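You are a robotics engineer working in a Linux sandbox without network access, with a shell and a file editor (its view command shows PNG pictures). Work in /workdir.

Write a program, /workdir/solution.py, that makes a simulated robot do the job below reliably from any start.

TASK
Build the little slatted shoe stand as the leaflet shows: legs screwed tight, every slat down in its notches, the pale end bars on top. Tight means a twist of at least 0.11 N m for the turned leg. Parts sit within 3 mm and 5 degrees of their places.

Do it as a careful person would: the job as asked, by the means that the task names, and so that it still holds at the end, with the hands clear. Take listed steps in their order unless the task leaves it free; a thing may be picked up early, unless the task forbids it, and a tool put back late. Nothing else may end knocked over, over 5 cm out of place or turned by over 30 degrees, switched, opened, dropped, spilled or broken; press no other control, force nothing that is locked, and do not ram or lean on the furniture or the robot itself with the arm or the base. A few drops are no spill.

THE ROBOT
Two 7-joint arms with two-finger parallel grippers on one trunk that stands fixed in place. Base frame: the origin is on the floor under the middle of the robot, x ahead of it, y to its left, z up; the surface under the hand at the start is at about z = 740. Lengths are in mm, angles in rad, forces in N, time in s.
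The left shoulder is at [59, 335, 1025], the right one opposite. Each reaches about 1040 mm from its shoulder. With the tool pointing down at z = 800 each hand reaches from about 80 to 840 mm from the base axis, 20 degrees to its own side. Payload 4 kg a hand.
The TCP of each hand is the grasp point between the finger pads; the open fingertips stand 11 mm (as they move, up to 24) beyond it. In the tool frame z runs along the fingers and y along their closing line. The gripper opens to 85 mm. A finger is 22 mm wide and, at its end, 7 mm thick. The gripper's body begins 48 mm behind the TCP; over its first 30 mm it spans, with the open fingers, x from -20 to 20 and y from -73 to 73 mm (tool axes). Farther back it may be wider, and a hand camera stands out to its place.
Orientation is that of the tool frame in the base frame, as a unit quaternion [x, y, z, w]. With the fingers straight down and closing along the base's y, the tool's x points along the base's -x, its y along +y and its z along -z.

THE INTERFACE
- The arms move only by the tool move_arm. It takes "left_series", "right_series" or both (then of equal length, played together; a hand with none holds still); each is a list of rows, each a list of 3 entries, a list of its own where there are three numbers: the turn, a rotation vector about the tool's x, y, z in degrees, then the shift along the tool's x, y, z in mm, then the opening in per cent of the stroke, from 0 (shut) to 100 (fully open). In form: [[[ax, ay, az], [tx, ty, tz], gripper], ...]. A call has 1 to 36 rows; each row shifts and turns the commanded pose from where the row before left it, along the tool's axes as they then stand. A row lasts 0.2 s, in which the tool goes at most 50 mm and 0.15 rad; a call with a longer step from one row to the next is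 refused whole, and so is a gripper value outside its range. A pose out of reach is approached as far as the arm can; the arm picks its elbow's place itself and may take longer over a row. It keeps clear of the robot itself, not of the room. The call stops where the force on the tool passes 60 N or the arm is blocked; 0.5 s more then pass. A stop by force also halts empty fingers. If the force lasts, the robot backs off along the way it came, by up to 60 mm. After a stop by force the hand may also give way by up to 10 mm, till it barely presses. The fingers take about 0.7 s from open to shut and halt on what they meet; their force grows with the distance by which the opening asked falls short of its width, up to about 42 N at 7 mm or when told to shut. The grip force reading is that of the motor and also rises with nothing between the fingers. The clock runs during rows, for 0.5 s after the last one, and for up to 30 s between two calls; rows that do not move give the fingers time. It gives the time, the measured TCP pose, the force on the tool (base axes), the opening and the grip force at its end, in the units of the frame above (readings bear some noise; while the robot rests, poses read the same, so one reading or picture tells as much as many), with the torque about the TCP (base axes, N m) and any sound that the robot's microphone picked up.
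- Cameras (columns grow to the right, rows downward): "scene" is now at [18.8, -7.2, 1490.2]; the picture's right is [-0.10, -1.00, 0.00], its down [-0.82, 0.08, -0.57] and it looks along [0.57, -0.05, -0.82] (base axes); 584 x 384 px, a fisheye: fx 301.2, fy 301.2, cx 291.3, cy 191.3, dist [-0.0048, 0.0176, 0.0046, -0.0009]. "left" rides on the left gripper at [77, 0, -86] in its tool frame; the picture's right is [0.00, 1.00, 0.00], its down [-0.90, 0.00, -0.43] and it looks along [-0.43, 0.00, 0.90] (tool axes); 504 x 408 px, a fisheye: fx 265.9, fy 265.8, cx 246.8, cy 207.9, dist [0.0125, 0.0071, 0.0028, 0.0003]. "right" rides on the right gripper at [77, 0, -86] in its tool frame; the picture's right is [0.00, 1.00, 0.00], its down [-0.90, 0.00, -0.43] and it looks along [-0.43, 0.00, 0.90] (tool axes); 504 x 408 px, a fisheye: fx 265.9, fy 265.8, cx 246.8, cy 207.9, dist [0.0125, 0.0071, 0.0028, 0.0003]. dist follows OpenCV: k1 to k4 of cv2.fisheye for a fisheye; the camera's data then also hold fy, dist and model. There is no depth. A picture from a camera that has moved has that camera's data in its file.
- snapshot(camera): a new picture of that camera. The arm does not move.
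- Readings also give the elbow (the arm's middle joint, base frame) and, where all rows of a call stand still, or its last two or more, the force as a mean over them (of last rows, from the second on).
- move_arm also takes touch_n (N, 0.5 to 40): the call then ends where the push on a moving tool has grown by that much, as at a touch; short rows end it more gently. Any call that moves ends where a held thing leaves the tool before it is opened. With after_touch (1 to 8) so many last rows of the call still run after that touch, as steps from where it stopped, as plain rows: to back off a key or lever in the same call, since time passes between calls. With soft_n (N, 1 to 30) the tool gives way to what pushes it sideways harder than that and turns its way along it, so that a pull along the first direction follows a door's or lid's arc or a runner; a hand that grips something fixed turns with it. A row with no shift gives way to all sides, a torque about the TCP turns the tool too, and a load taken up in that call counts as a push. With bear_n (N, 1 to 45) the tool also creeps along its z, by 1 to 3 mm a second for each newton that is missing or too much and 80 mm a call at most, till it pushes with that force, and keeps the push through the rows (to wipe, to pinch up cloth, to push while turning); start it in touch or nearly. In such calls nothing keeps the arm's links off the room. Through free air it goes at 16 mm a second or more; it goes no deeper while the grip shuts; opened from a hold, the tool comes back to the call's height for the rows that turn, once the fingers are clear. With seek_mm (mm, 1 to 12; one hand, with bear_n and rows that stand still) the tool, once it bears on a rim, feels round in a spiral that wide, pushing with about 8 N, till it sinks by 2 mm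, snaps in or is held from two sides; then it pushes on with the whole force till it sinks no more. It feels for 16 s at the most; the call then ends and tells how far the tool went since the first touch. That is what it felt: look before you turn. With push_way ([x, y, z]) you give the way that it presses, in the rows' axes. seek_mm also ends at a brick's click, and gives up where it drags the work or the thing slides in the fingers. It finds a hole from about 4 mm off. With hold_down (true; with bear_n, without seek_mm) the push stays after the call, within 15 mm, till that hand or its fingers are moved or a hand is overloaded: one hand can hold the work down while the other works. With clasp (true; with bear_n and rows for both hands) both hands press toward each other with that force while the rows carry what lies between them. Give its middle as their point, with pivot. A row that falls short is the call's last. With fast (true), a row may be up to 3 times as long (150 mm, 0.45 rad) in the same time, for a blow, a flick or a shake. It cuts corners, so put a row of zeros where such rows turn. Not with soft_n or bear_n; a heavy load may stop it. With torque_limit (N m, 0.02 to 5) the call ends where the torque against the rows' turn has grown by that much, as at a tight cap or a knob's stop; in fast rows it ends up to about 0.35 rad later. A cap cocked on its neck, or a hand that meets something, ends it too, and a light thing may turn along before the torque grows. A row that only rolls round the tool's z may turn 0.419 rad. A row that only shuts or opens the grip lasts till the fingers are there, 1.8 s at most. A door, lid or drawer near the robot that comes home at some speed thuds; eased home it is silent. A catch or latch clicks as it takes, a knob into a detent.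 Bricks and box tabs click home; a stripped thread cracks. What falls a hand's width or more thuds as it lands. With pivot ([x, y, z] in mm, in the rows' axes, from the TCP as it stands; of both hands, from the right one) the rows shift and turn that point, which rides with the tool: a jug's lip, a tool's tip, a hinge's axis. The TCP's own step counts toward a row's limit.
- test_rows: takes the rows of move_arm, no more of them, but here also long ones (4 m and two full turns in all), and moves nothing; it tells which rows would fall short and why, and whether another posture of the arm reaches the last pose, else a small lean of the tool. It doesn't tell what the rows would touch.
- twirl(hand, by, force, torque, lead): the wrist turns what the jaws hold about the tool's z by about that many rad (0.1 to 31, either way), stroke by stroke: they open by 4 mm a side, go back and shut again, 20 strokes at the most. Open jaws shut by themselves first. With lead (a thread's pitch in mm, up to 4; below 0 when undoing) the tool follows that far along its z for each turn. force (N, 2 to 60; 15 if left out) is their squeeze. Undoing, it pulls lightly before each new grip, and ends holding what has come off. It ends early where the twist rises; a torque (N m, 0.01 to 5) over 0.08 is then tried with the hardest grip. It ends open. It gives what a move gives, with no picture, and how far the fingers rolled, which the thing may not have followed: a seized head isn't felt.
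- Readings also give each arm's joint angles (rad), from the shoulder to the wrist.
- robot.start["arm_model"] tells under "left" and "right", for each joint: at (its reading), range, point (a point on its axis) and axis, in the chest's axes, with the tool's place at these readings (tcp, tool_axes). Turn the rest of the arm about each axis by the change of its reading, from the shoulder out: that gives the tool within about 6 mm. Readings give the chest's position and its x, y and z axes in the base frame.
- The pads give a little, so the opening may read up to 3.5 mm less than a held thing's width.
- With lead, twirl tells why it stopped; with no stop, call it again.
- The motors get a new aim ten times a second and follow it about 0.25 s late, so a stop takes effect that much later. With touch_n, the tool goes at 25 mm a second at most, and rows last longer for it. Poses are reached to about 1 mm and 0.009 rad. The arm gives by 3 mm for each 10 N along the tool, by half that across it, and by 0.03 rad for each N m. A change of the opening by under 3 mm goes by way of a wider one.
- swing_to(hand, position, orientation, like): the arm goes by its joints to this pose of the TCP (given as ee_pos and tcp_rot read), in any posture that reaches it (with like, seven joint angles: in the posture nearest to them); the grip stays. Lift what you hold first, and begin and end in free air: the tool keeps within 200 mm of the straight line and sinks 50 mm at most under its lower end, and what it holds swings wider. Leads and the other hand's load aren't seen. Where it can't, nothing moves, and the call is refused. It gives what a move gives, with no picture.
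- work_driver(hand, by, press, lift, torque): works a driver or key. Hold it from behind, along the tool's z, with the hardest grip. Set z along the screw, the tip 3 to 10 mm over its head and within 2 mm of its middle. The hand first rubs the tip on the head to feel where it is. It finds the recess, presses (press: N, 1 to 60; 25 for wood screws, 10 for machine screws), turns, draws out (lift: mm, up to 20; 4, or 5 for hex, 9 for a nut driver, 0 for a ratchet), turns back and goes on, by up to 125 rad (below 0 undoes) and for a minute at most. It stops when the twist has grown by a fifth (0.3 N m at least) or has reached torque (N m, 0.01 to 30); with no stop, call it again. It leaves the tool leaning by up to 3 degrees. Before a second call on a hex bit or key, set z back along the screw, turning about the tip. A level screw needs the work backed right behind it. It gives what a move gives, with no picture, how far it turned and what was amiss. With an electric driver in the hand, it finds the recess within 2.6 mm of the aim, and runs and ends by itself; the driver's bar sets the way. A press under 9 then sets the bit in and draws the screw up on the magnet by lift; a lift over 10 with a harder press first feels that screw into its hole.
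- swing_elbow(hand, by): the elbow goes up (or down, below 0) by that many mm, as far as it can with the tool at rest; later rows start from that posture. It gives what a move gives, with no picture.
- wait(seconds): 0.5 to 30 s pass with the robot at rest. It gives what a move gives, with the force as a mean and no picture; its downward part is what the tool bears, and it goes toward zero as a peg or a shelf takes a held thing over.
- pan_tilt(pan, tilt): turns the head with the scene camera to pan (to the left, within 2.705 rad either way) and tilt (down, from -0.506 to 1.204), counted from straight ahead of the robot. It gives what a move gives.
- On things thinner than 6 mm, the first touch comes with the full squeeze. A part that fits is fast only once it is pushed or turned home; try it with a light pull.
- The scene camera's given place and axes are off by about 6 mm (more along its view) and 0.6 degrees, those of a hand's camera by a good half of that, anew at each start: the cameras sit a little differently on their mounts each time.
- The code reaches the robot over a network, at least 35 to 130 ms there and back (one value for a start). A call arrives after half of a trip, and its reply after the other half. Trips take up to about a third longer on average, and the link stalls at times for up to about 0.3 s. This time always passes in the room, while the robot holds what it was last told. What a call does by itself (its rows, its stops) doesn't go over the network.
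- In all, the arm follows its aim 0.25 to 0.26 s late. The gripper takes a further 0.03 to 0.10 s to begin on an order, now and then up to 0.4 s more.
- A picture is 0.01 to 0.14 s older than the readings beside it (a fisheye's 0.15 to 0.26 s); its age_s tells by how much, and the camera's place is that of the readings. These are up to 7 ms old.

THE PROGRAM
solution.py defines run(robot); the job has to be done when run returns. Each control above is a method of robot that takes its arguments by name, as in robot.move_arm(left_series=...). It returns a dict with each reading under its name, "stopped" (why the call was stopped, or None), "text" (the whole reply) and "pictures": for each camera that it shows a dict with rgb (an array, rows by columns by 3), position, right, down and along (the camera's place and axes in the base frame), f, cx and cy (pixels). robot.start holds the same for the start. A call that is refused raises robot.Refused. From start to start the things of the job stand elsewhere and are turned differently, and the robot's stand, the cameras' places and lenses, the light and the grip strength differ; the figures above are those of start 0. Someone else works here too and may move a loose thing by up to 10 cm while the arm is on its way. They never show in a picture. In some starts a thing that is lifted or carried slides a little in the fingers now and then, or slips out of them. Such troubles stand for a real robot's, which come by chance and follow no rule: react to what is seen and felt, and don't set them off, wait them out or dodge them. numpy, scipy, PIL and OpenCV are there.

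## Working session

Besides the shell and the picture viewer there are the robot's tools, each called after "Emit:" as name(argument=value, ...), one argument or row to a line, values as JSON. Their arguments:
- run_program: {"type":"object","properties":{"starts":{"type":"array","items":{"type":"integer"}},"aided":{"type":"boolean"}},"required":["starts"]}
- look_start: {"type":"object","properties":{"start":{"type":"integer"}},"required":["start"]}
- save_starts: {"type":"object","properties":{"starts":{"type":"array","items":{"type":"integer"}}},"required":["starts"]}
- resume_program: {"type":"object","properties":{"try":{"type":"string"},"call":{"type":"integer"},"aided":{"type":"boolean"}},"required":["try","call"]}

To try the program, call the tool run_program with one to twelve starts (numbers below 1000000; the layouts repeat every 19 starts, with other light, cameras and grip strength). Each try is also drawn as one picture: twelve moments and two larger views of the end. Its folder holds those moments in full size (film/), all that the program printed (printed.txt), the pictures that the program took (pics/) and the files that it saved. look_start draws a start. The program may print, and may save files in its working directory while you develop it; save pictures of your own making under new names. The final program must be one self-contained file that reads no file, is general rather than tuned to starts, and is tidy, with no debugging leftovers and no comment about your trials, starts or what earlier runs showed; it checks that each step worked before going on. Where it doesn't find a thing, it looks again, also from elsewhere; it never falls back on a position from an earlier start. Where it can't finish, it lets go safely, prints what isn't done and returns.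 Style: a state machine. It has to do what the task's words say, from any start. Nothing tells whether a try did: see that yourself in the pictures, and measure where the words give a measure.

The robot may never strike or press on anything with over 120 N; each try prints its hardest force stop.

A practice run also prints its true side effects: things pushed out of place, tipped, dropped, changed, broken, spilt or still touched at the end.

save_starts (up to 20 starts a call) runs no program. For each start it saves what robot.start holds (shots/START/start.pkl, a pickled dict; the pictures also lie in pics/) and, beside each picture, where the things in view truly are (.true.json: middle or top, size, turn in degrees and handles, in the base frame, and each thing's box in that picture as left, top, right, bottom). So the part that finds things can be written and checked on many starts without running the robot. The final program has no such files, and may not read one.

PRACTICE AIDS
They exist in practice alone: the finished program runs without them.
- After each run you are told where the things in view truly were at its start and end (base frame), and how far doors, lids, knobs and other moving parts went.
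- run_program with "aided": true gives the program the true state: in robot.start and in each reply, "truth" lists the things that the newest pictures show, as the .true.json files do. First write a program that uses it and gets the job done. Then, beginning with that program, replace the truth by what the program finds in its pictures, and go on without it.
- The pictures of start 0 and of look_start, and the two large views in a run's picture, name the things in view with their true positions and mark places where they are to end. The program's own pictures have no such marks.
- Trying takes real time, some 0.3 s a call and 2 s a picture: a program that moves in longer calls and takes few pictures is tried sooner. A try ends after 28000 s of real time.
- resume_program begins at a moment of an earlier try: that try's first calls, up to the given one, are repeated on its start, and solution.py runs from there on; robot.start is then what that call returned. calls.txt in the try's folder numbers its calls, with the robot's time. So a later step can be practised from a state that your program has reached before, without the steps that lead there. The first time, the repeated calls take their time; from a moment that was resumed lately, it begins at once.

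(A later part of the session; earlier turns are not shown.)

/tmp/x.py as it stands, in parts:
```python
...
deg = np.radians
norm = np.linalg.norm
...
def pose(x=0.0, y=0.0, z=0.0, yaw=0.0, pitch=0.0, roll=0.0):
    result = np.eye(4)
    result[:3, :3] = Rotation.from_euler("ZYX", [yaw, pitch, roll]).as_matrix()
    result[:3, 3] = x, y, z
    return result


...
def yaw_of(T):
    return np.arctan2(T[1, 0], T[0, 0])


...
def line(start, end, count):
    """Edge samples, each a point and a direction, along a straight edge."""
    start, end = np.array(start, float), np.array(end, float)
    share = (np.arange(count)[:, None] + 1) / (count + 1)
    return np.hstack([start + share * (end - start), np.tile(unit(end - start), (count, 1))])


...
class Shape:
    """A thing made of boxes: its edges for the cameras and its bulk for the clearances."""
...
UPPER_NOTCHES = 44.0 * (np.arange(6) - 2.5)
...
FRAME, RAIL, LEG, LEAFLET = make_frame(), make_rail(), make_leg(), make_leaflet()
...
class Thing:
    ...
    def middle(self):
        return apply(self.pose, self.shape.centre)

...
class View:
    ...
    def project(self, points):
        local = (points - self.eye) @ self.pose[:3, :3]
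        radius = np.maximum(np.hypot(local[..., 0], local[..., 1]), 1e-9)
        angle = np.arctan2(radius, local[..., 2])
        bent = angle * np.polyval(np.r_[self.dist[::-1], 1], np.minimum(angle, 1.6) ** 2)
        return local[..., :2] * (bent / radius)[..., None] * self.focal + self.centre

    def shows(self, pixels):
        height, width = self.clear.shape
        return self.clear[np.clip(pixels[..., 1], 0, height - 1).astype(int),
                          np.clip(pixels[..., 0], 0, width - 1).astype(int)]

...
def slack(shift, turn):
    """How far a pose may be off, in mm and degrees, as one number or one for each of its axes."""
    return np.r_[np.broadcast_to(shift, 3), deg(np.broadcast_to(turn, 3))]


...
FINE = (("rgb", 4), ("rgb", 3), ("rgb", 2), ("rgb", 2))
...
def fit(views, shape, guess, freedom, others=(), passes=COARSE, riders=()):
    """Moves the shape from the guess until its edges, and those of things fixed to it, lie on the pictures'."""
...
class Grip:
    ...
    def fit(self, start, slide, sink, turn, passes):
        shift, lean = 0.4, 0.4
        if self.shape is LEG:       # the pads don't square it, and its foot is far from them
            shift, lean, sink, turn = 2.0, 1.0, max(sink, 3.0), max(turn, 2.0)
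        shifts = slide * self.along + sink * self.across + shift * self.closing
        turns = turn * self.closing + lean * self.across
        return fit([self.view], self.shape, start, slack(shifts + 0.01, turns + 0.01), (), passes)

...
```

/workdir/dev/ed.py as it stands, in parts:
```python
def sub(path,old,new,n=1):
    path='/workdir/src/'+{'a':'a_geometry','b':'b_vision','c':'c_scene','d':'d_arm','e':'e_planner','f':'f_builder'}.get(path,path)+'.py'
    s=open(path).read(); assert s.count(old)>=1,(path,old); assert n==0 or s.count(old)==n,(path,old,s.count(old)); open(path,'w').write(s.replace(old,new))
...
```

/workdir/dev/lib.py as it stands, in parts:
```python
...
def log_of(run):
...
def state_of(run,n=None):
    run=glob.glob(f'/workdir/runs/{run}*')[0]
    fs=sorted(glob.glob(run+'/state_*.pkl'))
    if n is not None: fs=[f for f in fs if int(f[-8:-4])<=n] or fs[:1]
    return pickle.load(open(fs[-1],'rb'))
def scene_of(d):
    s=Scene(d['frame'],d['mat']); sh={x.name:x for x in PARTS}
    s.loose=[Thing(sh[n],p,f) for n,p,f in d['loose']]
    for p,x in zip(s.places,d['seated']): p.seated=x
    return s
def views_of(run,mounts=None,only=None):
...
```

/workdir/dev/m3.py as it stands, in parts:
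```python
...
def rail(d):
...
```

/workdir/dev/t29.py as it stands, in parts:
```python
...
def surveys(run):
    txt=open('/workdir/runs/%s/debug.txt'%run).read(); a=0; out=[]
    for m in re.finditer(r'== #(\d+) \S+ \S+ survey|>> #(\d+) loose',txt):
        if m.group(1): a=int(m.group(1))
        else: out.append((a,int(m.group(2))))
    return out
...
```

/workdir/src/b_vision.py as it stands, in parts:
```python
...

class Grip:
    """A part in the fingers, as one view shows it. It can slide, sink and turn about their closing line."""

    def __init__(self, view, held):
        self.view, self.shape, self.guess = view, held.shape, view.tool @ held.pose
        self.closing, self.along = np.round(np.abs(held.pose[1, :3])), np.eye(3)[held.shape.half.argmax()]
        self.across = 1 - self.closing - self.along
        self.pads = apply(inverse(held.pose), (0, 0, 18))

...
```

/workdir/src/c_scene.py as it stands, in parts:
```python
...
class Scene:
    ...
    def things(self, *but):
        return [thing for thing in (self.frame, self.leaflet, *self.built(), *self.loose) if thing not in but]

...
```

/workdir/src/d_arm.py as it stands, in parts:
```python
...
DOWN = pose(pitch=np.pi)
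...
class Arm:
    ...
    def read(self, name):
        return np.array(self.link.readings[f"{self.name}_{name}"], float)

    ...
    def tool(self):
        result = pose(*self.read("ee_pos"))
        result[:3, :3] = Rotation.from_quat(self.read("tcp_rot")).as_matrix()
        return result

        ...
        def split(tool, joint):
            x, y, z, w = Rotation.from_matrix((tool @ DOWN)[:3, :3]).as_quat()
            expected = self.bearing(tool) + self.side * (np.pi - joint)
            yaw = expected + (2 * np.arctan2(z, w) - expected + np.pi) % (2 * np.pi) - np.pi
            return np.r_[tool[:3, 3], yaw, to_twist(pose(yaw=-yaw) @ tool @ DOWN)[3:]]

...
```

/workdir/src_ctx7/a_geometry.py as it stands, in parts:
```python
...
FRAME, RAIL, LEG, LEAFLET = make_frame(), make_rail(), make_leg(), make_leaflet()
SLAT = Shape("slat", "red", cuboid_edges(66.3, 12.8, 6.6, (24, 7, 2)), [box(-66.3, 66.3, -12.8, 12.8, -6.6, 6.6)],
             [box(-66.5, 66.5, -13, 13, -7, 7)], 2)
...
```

```bash
cd /workdir; sed -n 1,260p src/f_builder.py
```

```text
# ---------------------------------------------------------------------------------- state machine

class State(Enum):
    CALIBRATE = auto()      # find the frame, calibrate the hand cameras on it and find the parts
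    CHOOSE = auto()         # pick the next part, its place, the hand and the grasp
    MAKE_ROOM = auto()      # draw the frame nearer if a stud is out of reach
    DRAG = auto()           # draw a part that is hemmed in into the open
    LOOK = auto()           # measure the part once more from just above it
    GRASP = auto()
    MEASURE = auto()        # find how the part lies in the fingers
    INSERT = auto()         # carry the part to its place and lower it until it is in
    SCREW = auto()
    VERIFY = auto()         # let go and see that the part sits
    SET_DOWN = auto()       # put the part on a free spot, to take it anew
    RECOVER = auto()        # after a mishap: empty the hand
    SURVEY = auto()         # look over the whole table again
    INSPECT = auto()        # look over the finished stand
    FINISH = auto()


# Viewpoints of the left hand, mirrored for the right one: x and y from the frame's middle, z, yaw, lean, roll.
TABLE_VIEWS = [(-170, 400, 1000, 200), (10, 480, 1000, 180), (-130, 330, 1000, 90), (60, 300, 1000, 90),
               (15, 170, 1000, 0), (-150, 170, 1000, 0)]
FURTHER_VIEWS = [(-200, 150, 1000, 180), (-60, 520, 1000, 250), (100, 380, 1000, 135), (-200, 450, 1000, 60),
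                 (60, 400, 1000, 30), (-250, 60, 1000, 20), (-130, 80, 1060, 0), (-20, 40, 1060, 90),
                 (30, 70, 1040, 180), (0, 230, 1060, 260)]
FRAME_VIEWS = [(-70, 60, 945, 0, -30), (-20, 110, 965, 0, 0, 30), (0, 20, 860, 0), (-20, 40, 945, 90),
               (-40, 40, 945, 180)]
STAND_VIEWS = [(-10, 90, 1000, 0), (-140, 90, 975, 0, -30)]

TRAVEL_HEIGHT = 965.0       # of the tool, over standing legs
SWING_HEIGHT = 1100.0       # of the tool, for a change of posture
TIGHTENING_TORQUE = 0.2     # N m
THREAD_PITCH = 1.25
FRAME_LEEWAY = 41.0         # how far the frame may be drawn from where it stood
DRAG_LAG = 2.5              # by which a part stays behind the fingertips that draw it
MOST_MISHAPS = 16
MOST_CALIBRATIONS = 3
MOST_PULLS = 4              # at the frame
MOST_DRAGS = 8
MOST_TRIES = 4              # to get a part into its place, before it is measured again
MOST_MEASUREMENTS = 4       # of a part in the fingers, before it is taken anew


class Builder:
    def __init__(self, robot):
        self.link = Link(robot)
        self.arms = [Arm(self.link, "right"), Arm(self.link, "left")]
        self.scene = self.planner = self.plan = self.active = None
        self.first_frame = self.lifted = self.aim = None
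        self.mishaps = self.idle_surveys = self.pulls = self.drags = self.measurements = 0
        self.in_doubt = False       # whether things may have moved since the last survey
        self.low_end = 1

    def run(self):
        handlers = {State.CALIBRATE: self.calibrate, State.CHOOSE: self.choose, State.MAKE_ROOM: self.make_room,
                    State.DRAG: self.drag, State.LOOK: self.look, State.GRASP: self.grasp, State.MEASURE: self.measure, State.INSERT: self.insert,
                    State.SCREW: self.screw, State.VERIFY: self.verify, State.SET_DOWN: self.set_down,
                    State.RECOVER: self.recover, State.SURVEY: self.survey, State.INSPECT: self.inspect}
        state = State.CALIBRATE
        while state is not State.FINISH:
            try:
                state = handlers[state]()
            except Mishap as mishap:
                self.say(f"{state.name.lower()}: {mishap}")
                self.mishaps += 1
                state = State.RECOVER if self.mishaps <= MOST_MISHAPS else State.FINISH
        self.finish()

    def say(self, text):
        print(f"[{self.link.readings['time']:6.0f} s] {text}")

    # Moving and looking

    def go(self, arm, goal, floor=0.0):
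        if self.active not in (None, arm):
            self.park(self.active)
        self.active = arm
        if arm.overturned():
            arm.move(shifted(arm.aim, z=max(SWING_HEIGHT - arm.aim[2, 3], 0)))
            arm.swing(parking_pose(arm))
        arm.move(*self.planner.route(arm, goal, floor), wary=not floor and not self.scene.all_found(arm.held))

    def park(self, arm):
        arm.opening = STROKE
        arm.move(*self.planner.route(arm, parking_pose(arm), self.scene.ceiling()))
        self.active = None

    def tour(self, arm, stops):
        x, y = self.scene.frame.middle[:2]
        views, arm.opening = [], STROKE
        for dx, dy, z, yaw, lean, roll in ((*stop, 0, 0)[:6] for stop in stops):
            above = pointing(x + dx, y + arm.side * dy, max(z, TRAVEL_HEIGHT), arm.side * yaw, lean, -arm.side * roll)
            self.go(arm, shifted(arm.within_reach(above), z=z - above[2, 3]), self.scene.ceiling())
            views.append(arm.view())
        return views

    def look_over(self, T):
        """Views of a place from near by and from several sides."""
        arm = min(self.arms, key=lambda each: norm(each.shoulder - T[:3, 3]))
        x, y = (T[:3, 3] - self.scene.frame.middle)[:2] * (1, arm.side)
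        z = max(T[2, 3] + LOOK_HEIGHT, TRAVEL_HEIGHT)
        return self.tour(arm, [(x, y, z, 0), (x, y + 20, z, 90), (x - 40, y, z, 170)])

    def arms_in_turn(self):
        return sorted(self.arms, key=lambda arm: arm is not self.active)

    def let_go(self, arm):
        """Opens a little, draws the fingers off the part and rises to where the camera sees it."""
        arm.held = None
        arm.grip(arm.width + RELEASE)
        sideways = arm.aim[:3, 1]
        clear = shifted(arm.aim, *(24 * unit(np.array([0, 0, 1.0]) - sideways[2] * sideways)))
        arm.creep(clear, 8.0)
        arm.opening = STROKE
        arm.move(arm.within_reach(shifted(clear, z=LOOK_HEIGHT - 24)))

    # States

    def calibrate(self):
        for arm in self.arms:
            arm.opening = STROKE
            high = shifted(arm.aim, z=max(1050 - arm.aim[2, 3], 0))
            arm.move(high, *arm.between(high, parking_pose(arm), 40.0, 0.135))
        frame = self.spot_frame()
        self.scene = Scene(frame, shifted(frame, 10, 0, MAT_Z - frame[2, 3]))
        self.planner = Planner(self.scene, self.arms)
        views = [view for arm in self.arms for view in self.tour(arm, TABLE_VIEWS + FRAME_VIEWS)]
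        near = [view for view in views if norm(view.eye[:2] - frame[:2, 3]) < 330]
        frame, mounts = calibrate(near, frame, ())
        for view in views:
            view.set_mount(mounts[view.camera])
        for arm in self.arms:
            fits = [fit([view], FRAME, frame, slack(0.1, 0.01), passes=FINE[-1:]) for view in near if view.camera == arm.name]
            if np.mean([each.good(0.55) for each in fits]) < 0.7:
                raise Mishap(f"the {arm.name} camera doesn't show the frame clearly")
        self.link.mounts, self.first_frame = mounts, frame
        self.scene = Scene(frame, find_mat(views, frame[:3, 3]).pose)
        self.planner = Planner(self.scene, self.arms)
        self.find_parts(views)
        return State.CHOOSE

    def spot_frame(self):
        chart = Chart((250, -500), (950, 500), 3.0)
        for pan, tilt in ((0, 0.95), (0, 0.75), (0.4, 0.95), (-0.4, 0.95)):
            self.link.call("pan_tilt", pan=pan, tilt=tilt)
            view = self.link.view("scene")
            image = chart.hull([view], [view.clear], "red", MAT_Z + FRAME_HEIGHT)
            for x, y, yaw in chart.matches(image, FRAME_TEMPLATE, 0.5, 3):
                guess = pose(x, y, MAT_Z + FRAME_HEIGHT, yaw)
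                found = fit([view], FRAME, guess, slack((20, 20, 0.01), (0.01, 0.01, 5)), passes=COARSE[1:4])
                if found.good(0.35):
                    return found.pose
        raise Mishap("the frame isn't seen")

    def find_parts(self, views):
        scene = self.scene
        scene.find_parts(views)
        if not scene.all_found():
            views = views + [view for arm in self.arms_in_turn() for view in self.tour(arm, FURTHER_VIEWS)]
            scene.find_parts(views)
            scene.find_strays(views)
        self.say("loose: " + ", ".join(f"{sum(each.shape is shape for each in scene.loose)} x {shape.name}" for shape in PARTS))

    def choose(self):
        scene, planner = self.scene, self.planner
        places, planner.known = scene.open_places(), {}
        if not places:
            return State.INSPECT
        shape = places[0].shape
        strays = list(filter(scene.astray, scene.loose))
        self.plan = planner.plan_tidying(strays, self.active) or self.plan_drag(strays)
        if not self.plan and shape in (LEG, RAIL):
            self.plan = planner.plan_clearing(shape, self.frame_shift(()), self.active)
            if not self.plan and self.frame_shift(scene.loose).any() and planner.frame_grasp():
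                return State.MAKE_ROOM
        self.plan = self.plan or self.plan_step(shape, places)
        if self.plan:
            return State.DRAG if isinstance(self.plan, Drag) else State.LOOK
        self.say(f"no {shape.name} can be brought to its place")
        self.idle_surveys += 1
        return State.SURVEY if self.idle_surveys <= 2 else State.FINISH

    def plan_step(self, shape, places):
        """The next move toward filling one of these places."""
        scene, planner = self.scene, self.planner
        parts = [thing for thing in scene.loose if thing.shape is shape]
        if shape is LEG:
            places = [place for place in places if place.pose[1, 3] < 0] or places      # the far studs come first
        for part in filter(scene.on_stud, parts):
            parts, places = [part], [scene.on_stud(part)]
        goals = [(scene.target(place), place) for place in places]
        return (planner.plan_building(parts, goals, self.active)
                or self.plan_drag([part for part in parts if not planner.can_take(part, 14)]))

    def plan_drag(self, parts):
        return self.planner.plan_drag(parts) if self.drags < MOST_DRAGS else None

    def frame_shift(self, obstacles):
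        """By how much the frame is to be drawn nearer; that is done before the first leg goes on."""
        if self.pulls >= MOST_PULLS or self.scene.built(LEG):
            return np.zeros(2)
        return self.planner.frame_shift(FRAME_LEEWAY - norm((self.scene.frame.pose - self.first_frame)[:2, 3]), obstacles)

    def make_room(self):
        scene, shift, (arm, grasp) = self.scene, self.frame_shift(self.scene.loose), self.planner.frame_grasp()
        self.pulls += 1
        self.say(f"drawing the frame by {shift} mm")
        self.go(arm, shifted(scene.frame.pose @ grasp, z=LOOK_HEIGHT))
        if not scene.locate_stand([arm.view()]):
            raise Mishap("the frame isn't where it was")
        self.close_on(arm, scene.frame.pose @ grasp, 38, 24)
        before = arm.tool
        blocked = arm.feel(shifted(arm.aim, *shift), 20)
        scene.frame.pose = shifted(scene.frame.pose, *(arm.tool - before)[:2, 3])
        arm.grip(34)
        arm.move(shifted(arm.aim, z=30), step=10.0)
        arm.opening = STROKE
        arm.move(shifted(arm.aim, z=LOOK_HEIGHT - 30))
        if blocked or not scene.locate_stand([arm.view()]):
            raise Mishap("the frame did not follow")
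        return State.CHOOSE

    def drag(self):
        arm, tool = self.plan.arm, self.plan.tool
        self.drags += 1
        self.say(f"drawing a {self.plan.part.shape.name} into the open")
        arm.opening = 0.0
        self.go(arm, shifted(tool, z=30))
        if arm.feel(shifted(tool, z=-8), 2.0, 1.5):
            shift = self.plan.shift + DRAG_LAG * unit(self.plan.shift)
            arm.play(arm.between(arm.aim, shifted(arm.aim, *shift), 4.0, 0.1), bear_n=5.0,
                     push_way=(-tool[2, :3]).tolist())
            arm.take_bearings()
        arm.move(shifted(arm.aim, z=45), step=10.0)
        self.scene.loose.remove(self.plan.part)
        return State.SURVEY

    def look(self):
        scene, arm, part = self.scene, self.plan.arm, self.plan.part
        arm.opening = STROKE
        self.go(arm, shifted(part.pose @ self.plan.grasp, z=LOOK_HEIGHT))
        view, before = arm.view(), part.pose
        if not scene.refresh(view, part):
            raise Mishap(f"the {part.shape.name} isn't where it was")
        change = to_twist(inverse(before) @ part.pose)
        return State.GRASP if norm(change[:3]) < 4 and norm(change[3:]) < deg(6) else State.CHOOSE

    def close_on(self, arm, tool, opening, width):
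        """Lowers the open fingers round a thing and shuts them on it."""
        sideways = tool[:3, 1]
        up = unit(np.array([0, 0, 1.0]) - sideways[2] * sideways)
        arm.opening = opening
        arm.move(shifted(tool, *(45 * up)), step=10.0)
        arm.creep(shifted(tool, *(26 * up)), 4.0)
        touched = arm.feel(tool, 6.0, 3.0)
        if touched and (arm.tool - tool)[:3, 3] @ up > 2.5:
            arm.move(shifted(tool, z=LOOK_HEIGHT))
            raise Mishap("the fingers met something on the way down")
        arm.grip(0)
```

```bash
cd /workdir; sed -n 260,520p src/f_builder.py; cat dev/t46.py; cat dev/ed.py; cat dev/t32.py
```

```text
        arm.grip(0)
        if not width - 4 < arm.width < width + 3:
            found = arm.width
            arm.grip(opening)
            arm.move(shifted(tool, z=LOOK_HEIGHT))
            raise Mishap(f"the fingers shut at {found:.0f} mm, not at {width:.0f} mm")

    def grasp(self):
        plan, arm, part = self.plan, self.plan.arm, self.plan.part
        self.close_on(arm, part.pose @ plan.grasp, plan.opening, part.grip_width)
        arm.held = Thing(part.shape, clamped(part.shape, inverse(arm.tool) @ part.pose))
        astray, way_out = self.scene.astray(part), self.planner.way_out(part)
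        self.scene.loose.remove(part)
        if self.scene.on_stud(part):
            plan.place = self.scene.on_stud(part)
            return State.SCREW
        if way_out.any():
            arm.move(shifted(arm.aim, *way_out), step=4.0)
        arm.move(shifted(arm.aim, z=4), shifted(arm.aim, z=30), step=12.0)
        self.lifted, self.measurements, self.aim = arm.aim, 0, Aim()
        return State.SET_DOWN if astray and not plan.place else State.MEASURE

    def measure(self):
        arm = self.plan.arm
        if self.measurements:
            arm.rise(30)
            self.go(arm, self.lifted)
        self.measurements += 1
        view = arm.view()
        found = Grip(view, arm.held).measure()
        if not found.good(0.5):
            raise Mishap(f"the {arm.held.shape.name} isn't seen in the {arm.name} hand")
        arm.held.pose = clamped(arm.held.shape, inverse(view.tool) @ found.pose)
        return State.INSERT if self.plan.place else State.SET_DOWN

    def tool_at(self, target):
        """The tool's pose that brings the held part to this pose, turned as planned."""
        plan, held = self.plan, self.plan.arm.held
        if held.shape is LEG:
            tool = turned(target, plan.turn) @ plan.grasp
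            if plan.place:      # the tool stays upright, to turn about the stud, and at the height of its grasp
                return shifted(tool, *(target - tool @ held.pose)[:2, 3])
            upright = target @ inverse(held.pose)
            return turned_about(upright, target, yaw_of(tool @ inverse(upright)))
        return turned(target, plan.turn) @ inverse(held.pose)

    def insert(self):
        scene, arm, place = self.scene, self.plan.arm, self.plan.place
        hover = shifted(self.seat_for_insertion(), z=place.depth + HOVER)
        self.go(arm, hover)
        for attempt in range(MOST_TRIES):
            view = arm.view()
            if self.measurements < MOST_MEASUREMENTS and not Grip(view, arm.held).as_before():
                return State.MEASURE
            part = Thing(place.shape, view.tool @ arm.held.pose)
            found = scene.locate_stand([view], [part])
            if not found and (attempt > 0 or found is not None):
                raise Mishap("the stand isn't where it was")
            scene.locate_rails([view], [part])
            seat = self.seat_for_insertion()
            if self.tilt_in(arm, place, seat) if place.shape is SLAT else self.lower(arm, place, seat):
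                return State.SCREW if place.shape is LEG else State.VERIFY
            arm.move(shifted(arm.aim, z=hover[2, 3] - arm.aim[2, 3]), step=5.0)
        if self.measurements < MOST_MEASUREMENTS:
            return State.MEASURE
        raise Mishap(f"{place.name} doesn't go in")

    def tilt_in(self, arm, place, seat):
        """Sets a slat in corner first, lets the notches guide it, and tells whether it is down."""
        target = self.scene.target(place)
        grasp = inverse(target) @ seat
        side = self.planner.entry_side(arm, target, grasp)
        if side is None:
            raise Mishap("the slat has slid too far in the fingers")
        self.low_end = -self.low_end        # in turn, so that the pushes don't add up to move the stand
        stages = [entering(target, stage, self.low_end, side) @ grasp for stage in ENTRY]
        arm.move(shifted(stages[0], z=place.depth + HOVER), step=5.0)
        if not arm.feel(shifted(stages[0], z=-6), 5.0, 1.5):
            return False
        early = (arm.tool - stages[0])[2, 3]        # the slat may hang lower in the fingers than it looks
        if early > 11:
            return False
        arm.glide(*(shifted(stage, z=early + 1.8) for stage in stages))
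        touched = arm.feel(shifted(stages[-1], z=early - 5), 6.0, 1.5)
        return touched and (arm.tool - seat)[2, 3] < max(early, 0) + 1.5

    def lower(self, arm, place, seat):
        """Lowers a part gently onto its stud or dowels, presses it home, and tells whether it is down."""
        def height():
            return (arm.tool - seat)[2, 3]

        goal = shifted(seat, *self.aim.best())
        arm.move(shifted(goal, z=place.depth + HOVER), step=5.0)
        arm.creep(shifted(goal, z=place.depth + 5), 1.0)
        arm.feel_down(shifted(goal, z=-5), 5.0)
        for force in () if place.shape is LEG else (10.0, 15.0):
            if 1.3 < height() < place.depth - 1.6:
                arm.feel(shifted(goal, z=-6), force, 1.5)
        self.aim.tried_at((arm.tool - seat)[:2, 3])
        return -3.5 < height() < (9.5 if place.shape is LEG else 8)

    def seat_for_insertion(self):
        """The tool's pose with the held part in its place, unless the part has slid too far for that."""
        arm, place = self.plan.arm, self.plan.place
        seat = self.tool_at(self.scene.target(place))
        slid = (arm.held.pose - inverse(self.plan.grasp))[:3, 3]
        askew = place.shape is LEG and (tilt_of(seat @ arm.held.pose) > deg(2) or max(norm(slid[:2]), slid[2]) > 4.5)
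        if askew or arm.stretch(shifted(seat, z=place.depth + HOVER)) > FULL_REACH or self.planner.gap(seat, arm.width) < 0:
            raise Mishap(f"the {place.shape.name} has slid too far in the fingers")
        return seat

    def screw(self):
        arm, rolled = self.plan.arm, 0.0
        arm.held = None
        while rolled < 45:
            reply = self.link.call("twirl", hand=arm.name, by=25, force=20, torque=TIGHTENING_TORQUE, lead=THREAD_PITCH)
            arm.take_bearings()
            arm.opening = arm.width
            rolled += max(abs(reply["fingers rolled"]), 5.0)
            if "torque asked for" in (reply["stopped"] or ""):
                return State.VERIFY
            if arm.width < 5:
                break
        self.let_go(arm)
        raise Mishap(f"{self.plan.place.name} doesn't come tight")

    def verify(self):
        scene, arm, place = self.scene, self.plan.arm, self.plan.place
        self.let_go(arm)
        views = [arm.view()]
        scene.locate_stand(views, [Thing(place.shape, scene.target(place))])
        found = scene.locate_built(views, place, SEATED[place.shape is LEG])
        if found.good(0.55) and scene.seat(place, found.pose):
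            self.say(f"{place.name} is in")
            self.idle_surveys = 0
            return State.CHOOSE
        if found.good(0.55):
            scene.loose.append(Thing(place.shape, tidied(place.shape, found.pose)))
        raise Mishap(f"{place.name} doesn't sit in its place")

    def set_down(self):
        scene, plan, arm = self.scene, self.plan, self.plan.arm
        tool = self.tool_at(plan.target)
        scene.blocked.append(plan.target[:3, 3])        # until it has proved free
        self.go(arm, shifted(tool, z=HOVER))
        arm.feel(shifted(tool, z=-6), 3.0, 1.5)
        if (arm.tool - tool)[2, 3] > 5 and not scene.all_found(arm.held) and len(scene.blocked) < 3:
            arm.move(shifted(tool, z=30))
            raise Mishap("the spot isn't free")
        scene.blocked.pop()
        part = Thing(arm.held.shape, tool @ arm.held.pose, plan.part.failures)
        self.let_go(arm)
        self.say(f"a {part.shape.name} is set down to be taken anew")
        if not scene.settle(arm.view(), part):
            raise Mishap(f"the {part.shape.name} did not stay where it was put")
        return State.SURVEY if self.in_doubt else State.CHOOSE

    def recover(self):
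        if not self.link.mounts:
            return State.CALIBRATE if self.mishaps < MOST_CALIBRATIONS else State.FINISH
        self.in_doubt = True
        if self.plan:
            self.plan.part.failures += 1
        for arm in self.arms:
            if arm.held:
                arm.rise(20)
                self.plan = self.planner.plan_put_away(arm, self.plan.part.failures)
                if self.plan is None:
                    return State.FINISH
                return State.SET_DOWN
        return State.SURVEY

    def survey(self):
        views = [view for arm in self.arms_in_turn() for view in self.tour(arm, TABLE_VIEWS)]
        self.check_stand(views)
        self.find_parts(views)
        self.in_doubt = False
        return State.CHOOSE

    def check_stand(self, views):
        """Measures the stand; parts that are no longer in their places count as missing."""
        scene = self.scene
        views = sorted(views, key=lambda view: norm(view.eye - scene.frame.middle))[:4]
        if not (scene.locate_stand(views) or scene.search_stand(views)):
            raise Mishap("the stand isn't found")
        for place in scene.exposed_places():
            if not (scene.still_seated(views, place) or scene.still_seated(self.look_over(scene.target(place)), place)):
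                self.say(f"{place.name} is not in its place")
                place.seated = None
        scene.claim_places(views)

    def inspect(self):
        self.check_stand([view for arm in self.arms_in_turn() for view in self.tour(arm, STAND_VIEWS)])
        return State.SURVEY if self.scene.open_places() else State.FINISH

    def finish(self):
        for arm in self.arms_in_turn() if self.scene else ():
            try:
                if arm.held:
                    arm.feel(shifted(arm.aim, z=MAT_Z - arm.aim[2, 3]), 6.0, 4.0)
                    self.let_go(arm)
                self.park(arm)
            except Mishap as mishap:
                self.say(f"finish: {mishap}")
        undone = [place.name for place in self.scene.places if place.seated is None] if self.scene else ["everything"]
        self.say("not done: " + ", ".join(undone) if undone else "the shoe stand is built")


def clamped(shape, T):
    """A part's pose in the tool frame once the fingers have squared and centred it."""
    if shape is LEG:
        return T @ pose(yaw=np.arctan2(-T[1, 0] * np.copysign(1, T[1, 1]), abs(T[1, 1])))
    nearest = np.abs(T[1, :3]).argmax()
    axis = T[:3, nearest] * np.sign(T[1, nearest])
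    T = from_twist(np.r_[0, 0, 0, np.cross(axis, (0, 1, 0))]) @ T
    return shifted(T, y=-T[1, 3])


class Aim:
    """Where a place may truly be, counted from where it is seen; each miss rules out a patch."""

    STEP = 0.2
    PLAY = 1.1      # how far a part may be off and still go in

    def __init__(self):
        self.grid = np.stack(np.meshgrid(*2 * [np.arange(-20, 21) * self.STEP]), -1)
        distance = norm(self.grid, axis=-1)
        self.belief = np.exp(-0.5 * (distance / 0.5) ** 2) + 0.03 * np.exp(-0.5 * (distance / 1.5) ** 2)

    def best(self):
        chance = cv2.GaussianBlur(self.belief, (0, 0), 0.7 * self.PLAY / self.STEP, borderType=cv2.BORDER_CONSTANT)
        return self.grid[np.unravel_index(chance.argmax(), chance.shape)]

    def tried_at(self, offset):
        self.belief *= 0.05 + ramp(np.abs(self.grid - offset).max(-1), self.PLAY - 0.4, self.PLAY + 0.3)


def parking_pose(arm):
    return pointing(450, arm.side * 600, 1070, arm.side * 150)


def turned_about(T, centre, yaw):
    return turned(centre, yaw) @ inverse(centre) @ T


PARTS = (SLAT, LEG, RAIL, BAR)


def run(robot):
    Builder(robot).run()
from t29 import *
# rail orientation evidence
def exclusive():
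    """samples of the rail that its turned twin lacks"""
    e=[]
    for x in UPPER_NOTCHES:
        e+=[line((x-14,-7.2,10.9),(x+14,-7.2,10.9),6)]
    return np.vstack(e)
def crosses():
    return np.vstack([line((x+s*14,8,10.9),(x+s*14,14.8,10.9),2) for x in UPPER_NOTCHES for s in(-1,1)])
def strength(views,T,samples,others,reach=1.5):
    out=[]
    for v in views:
        P=apply(T,samples[:,:3]); keep=v.shows(v.project(P)); keep[keep]=~v.hidden(P[keep],others)
        if not keep.any(): continue
        px=v.project(P[keep]); tg=unit(v.project(apply(T,samples[keep,:3]+.5*samples[keep,3:]))-px); n=np.c_[tg[:,1],-tg[:,0]]
        steps=np.arange(-reach-.5,reach+.51,.5); q=px[:,None]+steps[:,None]*n[:,None]
        prof=np.mean([sample(v.maps['rgb'],q+s*tg[:,None]) for s in(-1.2,0,1.2)],0)
        out+=list(norm(prof[:,2:]-prof[:,:-2],axis=-1).max(1))
    return np.array(out)
rows=[]
for run in sys.argv[1:]:
    log=log_of(run); txt=open('/workdir/runs/%s/debug.txt'%run).read()
    a,b=surveys(run)[0]; d=state_of(run,b); s=scene_of(d)
    looks=[int(x) for x in re.findall(r'#(\d+) fit rail',txt)]+[int(x) for x in re.findall(r'#(\d+) measure',txt)]
    vs=views_of(run,d['mounts'],set(range(b+1))|set(looks))[0]
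    def truth_of(k,m):
        for kk in range(k,-1,-1):
            T=[t for t in log[kk][2].get('truth') or [] if 'rail' in t['name'] and norm(np.array(t['centre'])-m)<12]
            if T: return T[0]
    def judge(kind,k,views,T,others):
        tr=truth_of(k,T[:3,3])
        if tr is None or T[2,2]<0.5: return
        if np.cos(yaw_of(T)-deg(tr['yaw']))<0: T=T@pose(yaw=np.pi)
        rows.append((run,kind,k,[(v.rgb,) for v in views] and None,T))
        F=T@pose(yaw=np.pi); r=[]
        for sm in (exclusive(),crosses()):
            A,B=strength(views,T,sm,others),strength(views,F,sm,others); r+=[np.median(A) if len(A) else 0,np.median(B) if len(B) else 0]
        print(run,kind,k,'back %.0f/%.0f cross %.0f/%.0f'%tuple(r),flush=True)
    for t in s.loose:
        if t.shape is RAIL:
            V=sorted([v for k,v in vs.items() if k<=b and v.camera!='scene' and v.shows(v.project(t.middle[None]))[0]],key=lambda v:norm(v.eye-t.middle))[:4]
            judge('survey',b,V,t.pose,s.things(t))
    seen=set()
    for m in re.finditer(r'== #\d+ \S+ \S+ look \w+ rail.*\n((?:   #\d+ fit rail.*\n)+)',txt):
        l=[x for x in m.group(1).strip().split('\n') if abs(float(x.split()[11]))<45][-1].split(); k=int(l[0][1:])
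        judge('look',k,[vs[k]],pose(*map(float,l[5:8]),*deg(list(map(float,l[9:12])))),[])
    for m in re.finditer(r'#(\d+) measure \S+ (\S+) (\S+) (\S+) \| (\S+) (\S+) (\S+)',txt):
        k=int(m.group(1)); T=vs[k].tool@DOWN@pose(*map(float,m.groups()[1:4]),*deg(list(map(float,m.groups()[4:7]))))
        judge('hand',k,[vs[k]],T,[])
def sub(path,old,new,n=1):
    path='/workdir/src/'+{'a':'a_geometry','b':'b_vision','c':'c_scene','d':'d_arm','e':'e_planner','f':'f_builder'}.get(path,path)+'.py'
    s=open(path).read(); assert s.count(old)>=1,(path,old); assert n==0 or s.count(old)==n,(path,old,s.count(old)); open(path,'w').write(s.replace(old,new))
def between(path,start,end,new):
    path='/workdir/src/'+{'a':'a_geometry','b':'b_vision','c':'c_scene','d':'d_arm','e':'e_planner','f':'f_builder'}.get(path,path)+'.py'
    s=open(path).read(); a=s.index(start); b=s.index(end,a+1) if end else len(s); open(path,'w').write(s[:a]+new+s[b:])
from t29 import *
for arg in sys.argv[1:]:
    run,*only=arg.split(':'); log=log_of(run)
    for a,b in surveys(run):
        if only and str(b) not in only: continue
        s,views=before(run,log,a,b); T=truths(log,b-22,b); n=len(s.loose); t0=time.time()
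        # seated slats that the truth does not confirm are dropped
        s.find_parts(views); m=len(s.loose)
        if not s.all_found(): s.find_strays(views)
        dist=lambda t:min(norm(t.middle-x['centre']) for x in T)
        print(run,b,len(views),'missing',[s.missing(p) for p in PARTS],'%.0fs'%(time.time()-t0),'worst %.1f'%max([dist(t) for t in s.loose if t.shape is not LEG]+[0]),'rails',['%.0f/%d'%(np.degrees(yaw_of(t.pose)),t.quarter_turns) for t in s.loose if t.shape is RAIL],'was',['%.0f/%d'%(np.degrees(yaw_of(t.pose)),t.quarter_turns) for t in scene_of(state_of(run,b)).loose if t.shape is RAIL],flush=True)
        if a or m<len(s.loose):
            for me,t in sorted(s.suspects,key=lambda x:-x[0])[:4]:
                if me>0.5: print('    ','*' if t in s.loose else ' ',t.shape.name,'%.2f'%me,ps(t.pose),'d%.0f'%dist(t),flush=True)
```

```bash
cd /workdir/dev; cat t29.py; cat lib.py; cat d.sh; ls ../runs | awk -F_ '{print $1}' | uniq -c | tr '\n' ' '; du -sh ../runs; df -h /workdir | tail -1
```

```text
from cmp import *
import re
def surveys(run):
    txt=open('/workdir/runs/%s/debug.txt'%run).read(); a=0; out=[]
    for m in re.finditer(r'== #(\d+) \S+ \S+ survey|>> #(\d+) loose',txt):
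        if m.group(1): a=int(m.group(1))
        else: out.append((a,int(m.group(2))))
    return out
def before(run,log,a,b):
    """scene as it was before the survey, with the stand as found after it"""
    d=state_of(run,b); s=scene_of(d)
    if a==0: s.loose=[]
    else:
        old=scene_of(state_of(run,a)); s.loose=[t for t in s.loose if any(o.shape is t.shape and norm(o.middle-t.middle)<3 for o in old.loose) and (t.shape is LEG or min(norm(t.middle-x['centre']) for x in truths(log,b-22,b))<4)]
    vs=views_of(run,d['mounts'],range(a+1,b+1))[0]
    return s,[v for v in vs.values() if v.camera!='scene']
if __name__=='__main__':
  for run in sys.argv[1:]:
    log=log_of(run)
    for a,b in surveys(run):
        s,views=before(run,log,a,b); T=truths(log,b-22,b)
        def adopt(views,shape,guesses,freedom):
            thing=Thing(shape,guesses[0])
            if any(overlap(thing,o)>0.15 for o in s.things()): return
            f=s.measure(views,thing,guesses,freedom); thing.pose=tidied(shape,f.pose)
            if f.score<0.45 or f.count<50 or any(overlap(thing,o)>=0.05 for o in s.things()): return
            d=min(norm(thing.middle-t['centre']) for t in T); su,di=s.testimony(views,thing)
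            ok=d<4 or (shape is LEG and f.score>0.6)
            print(run,b,len(views),stage,shape.name.replace(' ',''),'T' if d<4 else '?' if shape is LEG else 'G','%.2f %d %.2f %.2f'%(f.score,f.count,su,di),ps(thing.pose),'d%.0f'%d,flush=True)
            if ok and s.missing(shape)>0 and stage=='L' and a==0: s.loose.append(thing)
        s.adopt=adopt; stage='L'; s.find_parts(views)
        stage='F'
        for sh in PARTS:
            if s.missing(sh)>0: s.find_fallen(views,sh)
import sys,glob,pickle,json,time
sys.path.insert(0,'/workdir/dev')
for f in sorted(glob.glob('/workdir/src/*.py')): exec(compile(open(f).read(),f,'exec'))
np.set_printoptions(precision=2,suppress=True,linewidth=200)
def save(name,im):
    if im.dtype!=np.uint8: im=(np.clip(np.nan_to_num(im),0,1)*255).astype(np.uint8)
    cv2.imwrite('/workdir/view/'+name,cv2.cvtColor(im,cv2.COLOR_RGB2BGR) if im.ndim==3 else im)
def zoom(im,k): return cv2.resize(im,None,fx=k,fy=k,interpolation=cv2.INTER_CUBIC)
MP=np.stack(np.meshgrid(np.arange(300,750,12.),np.arange(-450,450,12.),[749.]),-1).reshape(-1,3)
def log_of(run):
    run=glob.glob(f'/workdir/runs/{run}*')[0]
    f=open(run+'/log.pkl','rb'); log=[]
    while True:
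        try: x=pickle.load(f)
        except EOFError: break
        if isinstance(x,list): return x
        log.append(x)
    return log
def state_of(run,n=None):
    run=glob.glob(f'/workdir/runs/{run}*')[0]
    fs=sorted(glob.glob(run+'/state_*.pkl'))
    if n is not None: fs=[f for f in fs if int(f[-8:-4])<=n] or fs[:1]
    return pickle.load(open(fs[-1],'rb'))
def scene_of(d):
    s=Scene(d['frame'],d['mat']); sh={x.name:x for x in PARTS}
    s.loose=[Thing(sh[n],p,f) for n,p,f in d['loose']]
    for p,x in zip(s.places,d['seated']): p.seated=x
    return s
def views_of(run,mounts=None,only=None):
    log=log_of(run); last={}; out={}
    for k,(n,kw,r) in enumerate(log):
        last.update(r)
        if n=='snapshot' and (only is None or k in only):
            c=kw['camera']; T=w=None
            if c!='scene':
                T=np.eye(4); T[:3,:3]=Rotation.from_quat(last[c+'_tcp_rot']).as_matrix(); T[:3,3]=last[c+'_ee_pos']; w=last[c+'_width']
            out[k]=View(r['pictures'][c],c,(mounts or {}).get(c,np.eye(4)),MP,T,w); out[k].truth=r.get('truth')
    return out,log
def truth(i):
    seen={}
    for c in ['scene','left','right']:
        for t in json.load(open(f'/workdir/shots/{i%19}/pics/000_{c}.true.json'))['things']: seen[tuple(t['centre'])]=t
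    return list(seen.values())
def overlay(v,things,k=2,im=None,col=(0,255,0),others=()):
    im=zoom(v.rgb,k) if im is None else im
    for t in things:
        e=visible_edges(v,t,others)
        for u in e.pixels: cv2.circle(im,(int((u[0]+.5)*k*4-2),int((u[1]+.5)*k*4-2)),4,col,-1,cv2.LINE_AA,2)
    return im
def tile(ims,cols=2):
    h=max(i.shape[0] for i in ims); w=max(i.shape[1] for i in ims); W=np.zeros((h*((len(ims)+cols-1)//cols),w*min(cols,len(ims)),3),np.uint8)
    for j,i in enumerate(ims): W[(j//cols)*h:(j//cols)*h+i.shape[0],(j%cols)*w:(j%cols)*w+i.shape[1]]=i
    return W
def ps(T): return '%.1f %.1f %.1f | %.1f %.1f %.1f'%(*T[:3,3],*Rotation.from_matrix(T[:3,:3]).as_euler('ZYX',degrees=True))
def tw(T): t=to_twist(T); return '%.2f %.2f %.2f | %.2f %.2f %.2f'%(*t[:3],*np.degrees(t[3:]))
#!/bin/bash
# d.sh RUN FROM TO: compact debug lines
awk -v a=$2 -v b=$3 '{ if (match($0,/#[0-9]+/)) n=substr($0,RSTART+1,RLENGTH-1)+0; if (n>=a && n<=b) print }' /workdir/runs/$1/debug.txt | grep -v "${4:-seat rail}" | sed 's/truth (\(.*\), \[.*/truth \1/; s/tool-goal/d/; s/  */ /g; s/\.0\b//g' | cut -c1-190
      1 002       1 003       1 004       1 005       6 006       1 007       1 008       4 009       4 010       1 011       4 012       8 013       2 014       1 015       1 016       4 017       8 018       8 024       8 025       1 026 7.4G	../runs
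/dev/vda        252G  9.2G   72G  12% /
```

```bash
cd /workdir/dev; python - <<'E'
from ed import *
sub('a','''SLAT = Shape("slat"''','''NOTCH_MOUTHS = Shape("notch mouths", "red",     # they alone tell a rail's two sides apart
                     [line((x + side, 8, 10.9), (x + side, 14.8, 10.9), 3) for x in UPPER_NOTCHES for side in (-14, 14)],
                     RAIL.boxes)
SLAT = Shape("slat"''')
sub('b','''class Grip:''','''def turned_round(views, T, others=()):
    """Whether the notches of an upright rail open toward its other side."""
    own, other = (fit(views, NOTCH_MOUTHS, each, slack((1.5, 0.01, 0.01), 0.01), others, FINE)
                  for each in (T, T @ pose(yaw=np.pi)))
    return T[2, 2] > 0.5 and own.count > 0 and other.score > own.score + 0.1


class Grip:''')
E
cat > t47.py <<'E'
from t29 import *
for run in sys.argv[1:]:
    log=log_of(run); txt=open('/workdir/runs/%s/debug.txt'%run).read()
    a,b=surveys(run)[0]; d=state_of(run,b); s=scene_of(d)
    looks=[int(x) for x in re.findall(r'#(\d+) fit rail',txt)]+[int(x) for x in re.findall(r'#(\d+) measure',txt)]
    vs=views_of(run,d['mounts'],set(range(b+1))|set(looks))[0]
    def truth_of(k,m):
        for kk in range(k,-1,-1):
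            T=[t for t in log[kk][2].get('truth') or [] if 'rail' in t['name'] and norm(np.array(t['centre'])-m)<12]
            if T: return T[0]
    out=[]
    def judge(kind,k,views,T,others):
        tr=truth_of(k,T[:3,3])
        if tr is None or T[2,2]<0.5: return
        if np.cos(yaw_of(T)-deg(tr['yaw']))<0: T=T@pose(yaw=np.pi)
        f=[fit(views, NOTCH_MOUTHS, each, slack((1.5, 0.01, 0.01), 0.01), others, FINE) for each in (T, T @ pose(yaw=np.pi))]
        out.append('%s%d %.2f(%d)/%.2f(%d)'%(kind,k,f[0].score,f[0].count,f[1].score,f[1].count))
    for t in s.loose:
        if t.shape is RAIL:
            V=sorted([v for k,v in vs.items() if k<=b and v.camera!='scene' and v.shows(v.project(t.middle[None]))[0]],key=lambda v:norm(v.eye-t.middle))[:4]
            judge('S',b,V,t.pose,s.things(t))
    for m in re.finditer(r'== #\d+ \S+ \S+ look \w+ rail.*\n((?:   #\d+ fit rail.*\n)+)',txt):
        l=[x for x in m.group(1).strip().split('\n') if abs(float(x.split()[11]))<45][-1].split(); k=int(l[0][1:])
        judge('L',k,[vs[k]],pose(*map(float,l[5:8]),*deg(list(map(float,l[9:12])))),[])
    for m in re.finditer(r'#(\d+) measure \S+ (\S+) (\S+) (\S+) \| (\S+) (\S+) (\S+)',txt):
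        k=int(m.group(1)); T=vs[k].tool@DOWN@pose(*map(float,m.groups()[1:4]),*deg(list(map(float,m.groups()[4:7]))))
        judge('H',k,[vs[k]],T,[])
    print(run,'  '.join(out),flush=True)
E
export OMP_NUM_THREADS=1; (timeout 500 python t47.py $(ls ../runs | grep ^025) > /tmp/a.txt 2>&1 &  timeout 500 python t47.py $(ls ../runs | grep ^024) > /tmp/b.txt 2>&1; wait); cat /tmp/a.txt /tmp/b.txt
```

```text
025_start129 S51 0.81(141)/0.10(141)  S51 0.91(111)/0.18(112)  L300 0.80(36)/0.01(36)  L317 0.66(36)/0.03(36)  H306 0.93(20)/0.01(23)  H323 0.57(23)/0.00(21)  H332 0.66(23)/0.00(21)
025_start130 S49 0.85(138)/0.08(138)  S49 0.91(112)/0.17(114)  L391 0.81(35)/0.02(33)  L408 0.60(36)/0.06(36)  H397 0.84(21)/0.01(22)  H414 0.88(26)/0.00(22)
025_start180 S49 0.88(141)/0.14(138)  S49 0.96(111)/0.28(108)  L278 0.83(36)/0.01(36)  L295 0.75(36)/0.05(33)  H284 0.79(22)/0.08(21)  H301 0.88(21)/0.01(22)
025_start181 S90 0.64(135)/0.03(132)  S90 0.72(138)/0.04(138)
025_start182 S49 0.77(141)/0.08(138)  S49 0.91(108)/0.13(111)  L296 0.77(36)/0.04(36)  L313 0.66(36)/0.03(36)  H302 0.90(20)/0.01(19)  H319 0.59(22)/0.00(22)
025_start183 S90 0.75(131)/0.08(134)  S90 0.78(132)/0.11(132)  L325 0.77(36)/0.00(36)  L342 0.71(33)/0.06(33)  L344 0.57(33)/0.00(33)  H331 0.78(21)/0.01(22)  H350 0.74(25)/0.01(24)
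025_start24 S49 0.62(141)/0.10(138)  S49 0.62(141)/0.11(140)  L261 0.75(36)/0.00(36)  L292 0.73(33)/0.00(33)  H267 0.77(21)/0.00(22)  H271 0.53(21)/0.00(22)  H275 0.47(24)/0.00(25)  H279 0.54(25)/0.00(25)  H298 0.93(21)/0.00(23)
025_start35 S49 0.67(144)/0.09(141)  S49 0.84(117)/0.12(116)  L353 0.77(36)/0.00(36)  L370 0.71(36)/0.01(36)  H359 0.85(18)/0.02(19)  H376 0.75(21)/0.00(22)
024_start129 S94 0.85(132)/0.08(132)  S94 0.80(132)/0.11(135)  L284 0.73(36)/0.00(36)  L301 0.50(36)/0.01(36)  H290 0.84(21)/0.01(22)  H307 0.74(23)/0.00(21)
024_start130 S49 0.81(138)/0.11(138)  S49 0.94(111)/0.18(114)
024_start140 S49 0.86(138)/0.14(133)  S49 0.89(110)/0.20(108)  L258 0.84(33)/0.03(33)  L276 0.82(33)/0.06(36)  H264 0.73(21)/0.02(23)  H282 0.83(21)/0.03(19)
024_start24 
024_start35 S49 0.68(144)/0.08(141)  S49 0.88(117)/0.12(116)  L430 0.77(36)/0.00(36)  L447 0.71(33)/0.01(33)  H436 0.75(19)/0.00(19)
024_start36 S92 0.64(135)/0.04(132)  S92 0.67(129)/0.03(132)  L365 0.64(36)/0.00(36)  L382 0.66(36)/0.05(36)  L413 0.53(36)/0.01(36)  H371 0.71(18)/0.02(20)  H419 0.42(32)/0.00(31)
024_start39 S51 0.74(138)/0.13(138)  S51 0.68(114)/0.15(118)  L248 0.72(36)/0.02(36)  L271 0.83(30)/0.00(30)  H254 0.75(23)/0.00(20)  H258 0.71(23)/0.00(21)  H277 0.69(22)/0.00(21)  H281 0.66(23)/0.00(21)  H285 0.76(23)/0.00(21)  H289 0.71(23)/0.00(21)
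024_start79 S49 0.67(141)/0.09(141)  S49 0.67(138)/0.06(132)  L280 0.68(33)/0.00(33)  L297 0.77(33)/0.00(33)  H286 0.85(18)/0.01(19)  H303 0.94(18)/0.00(20)
```

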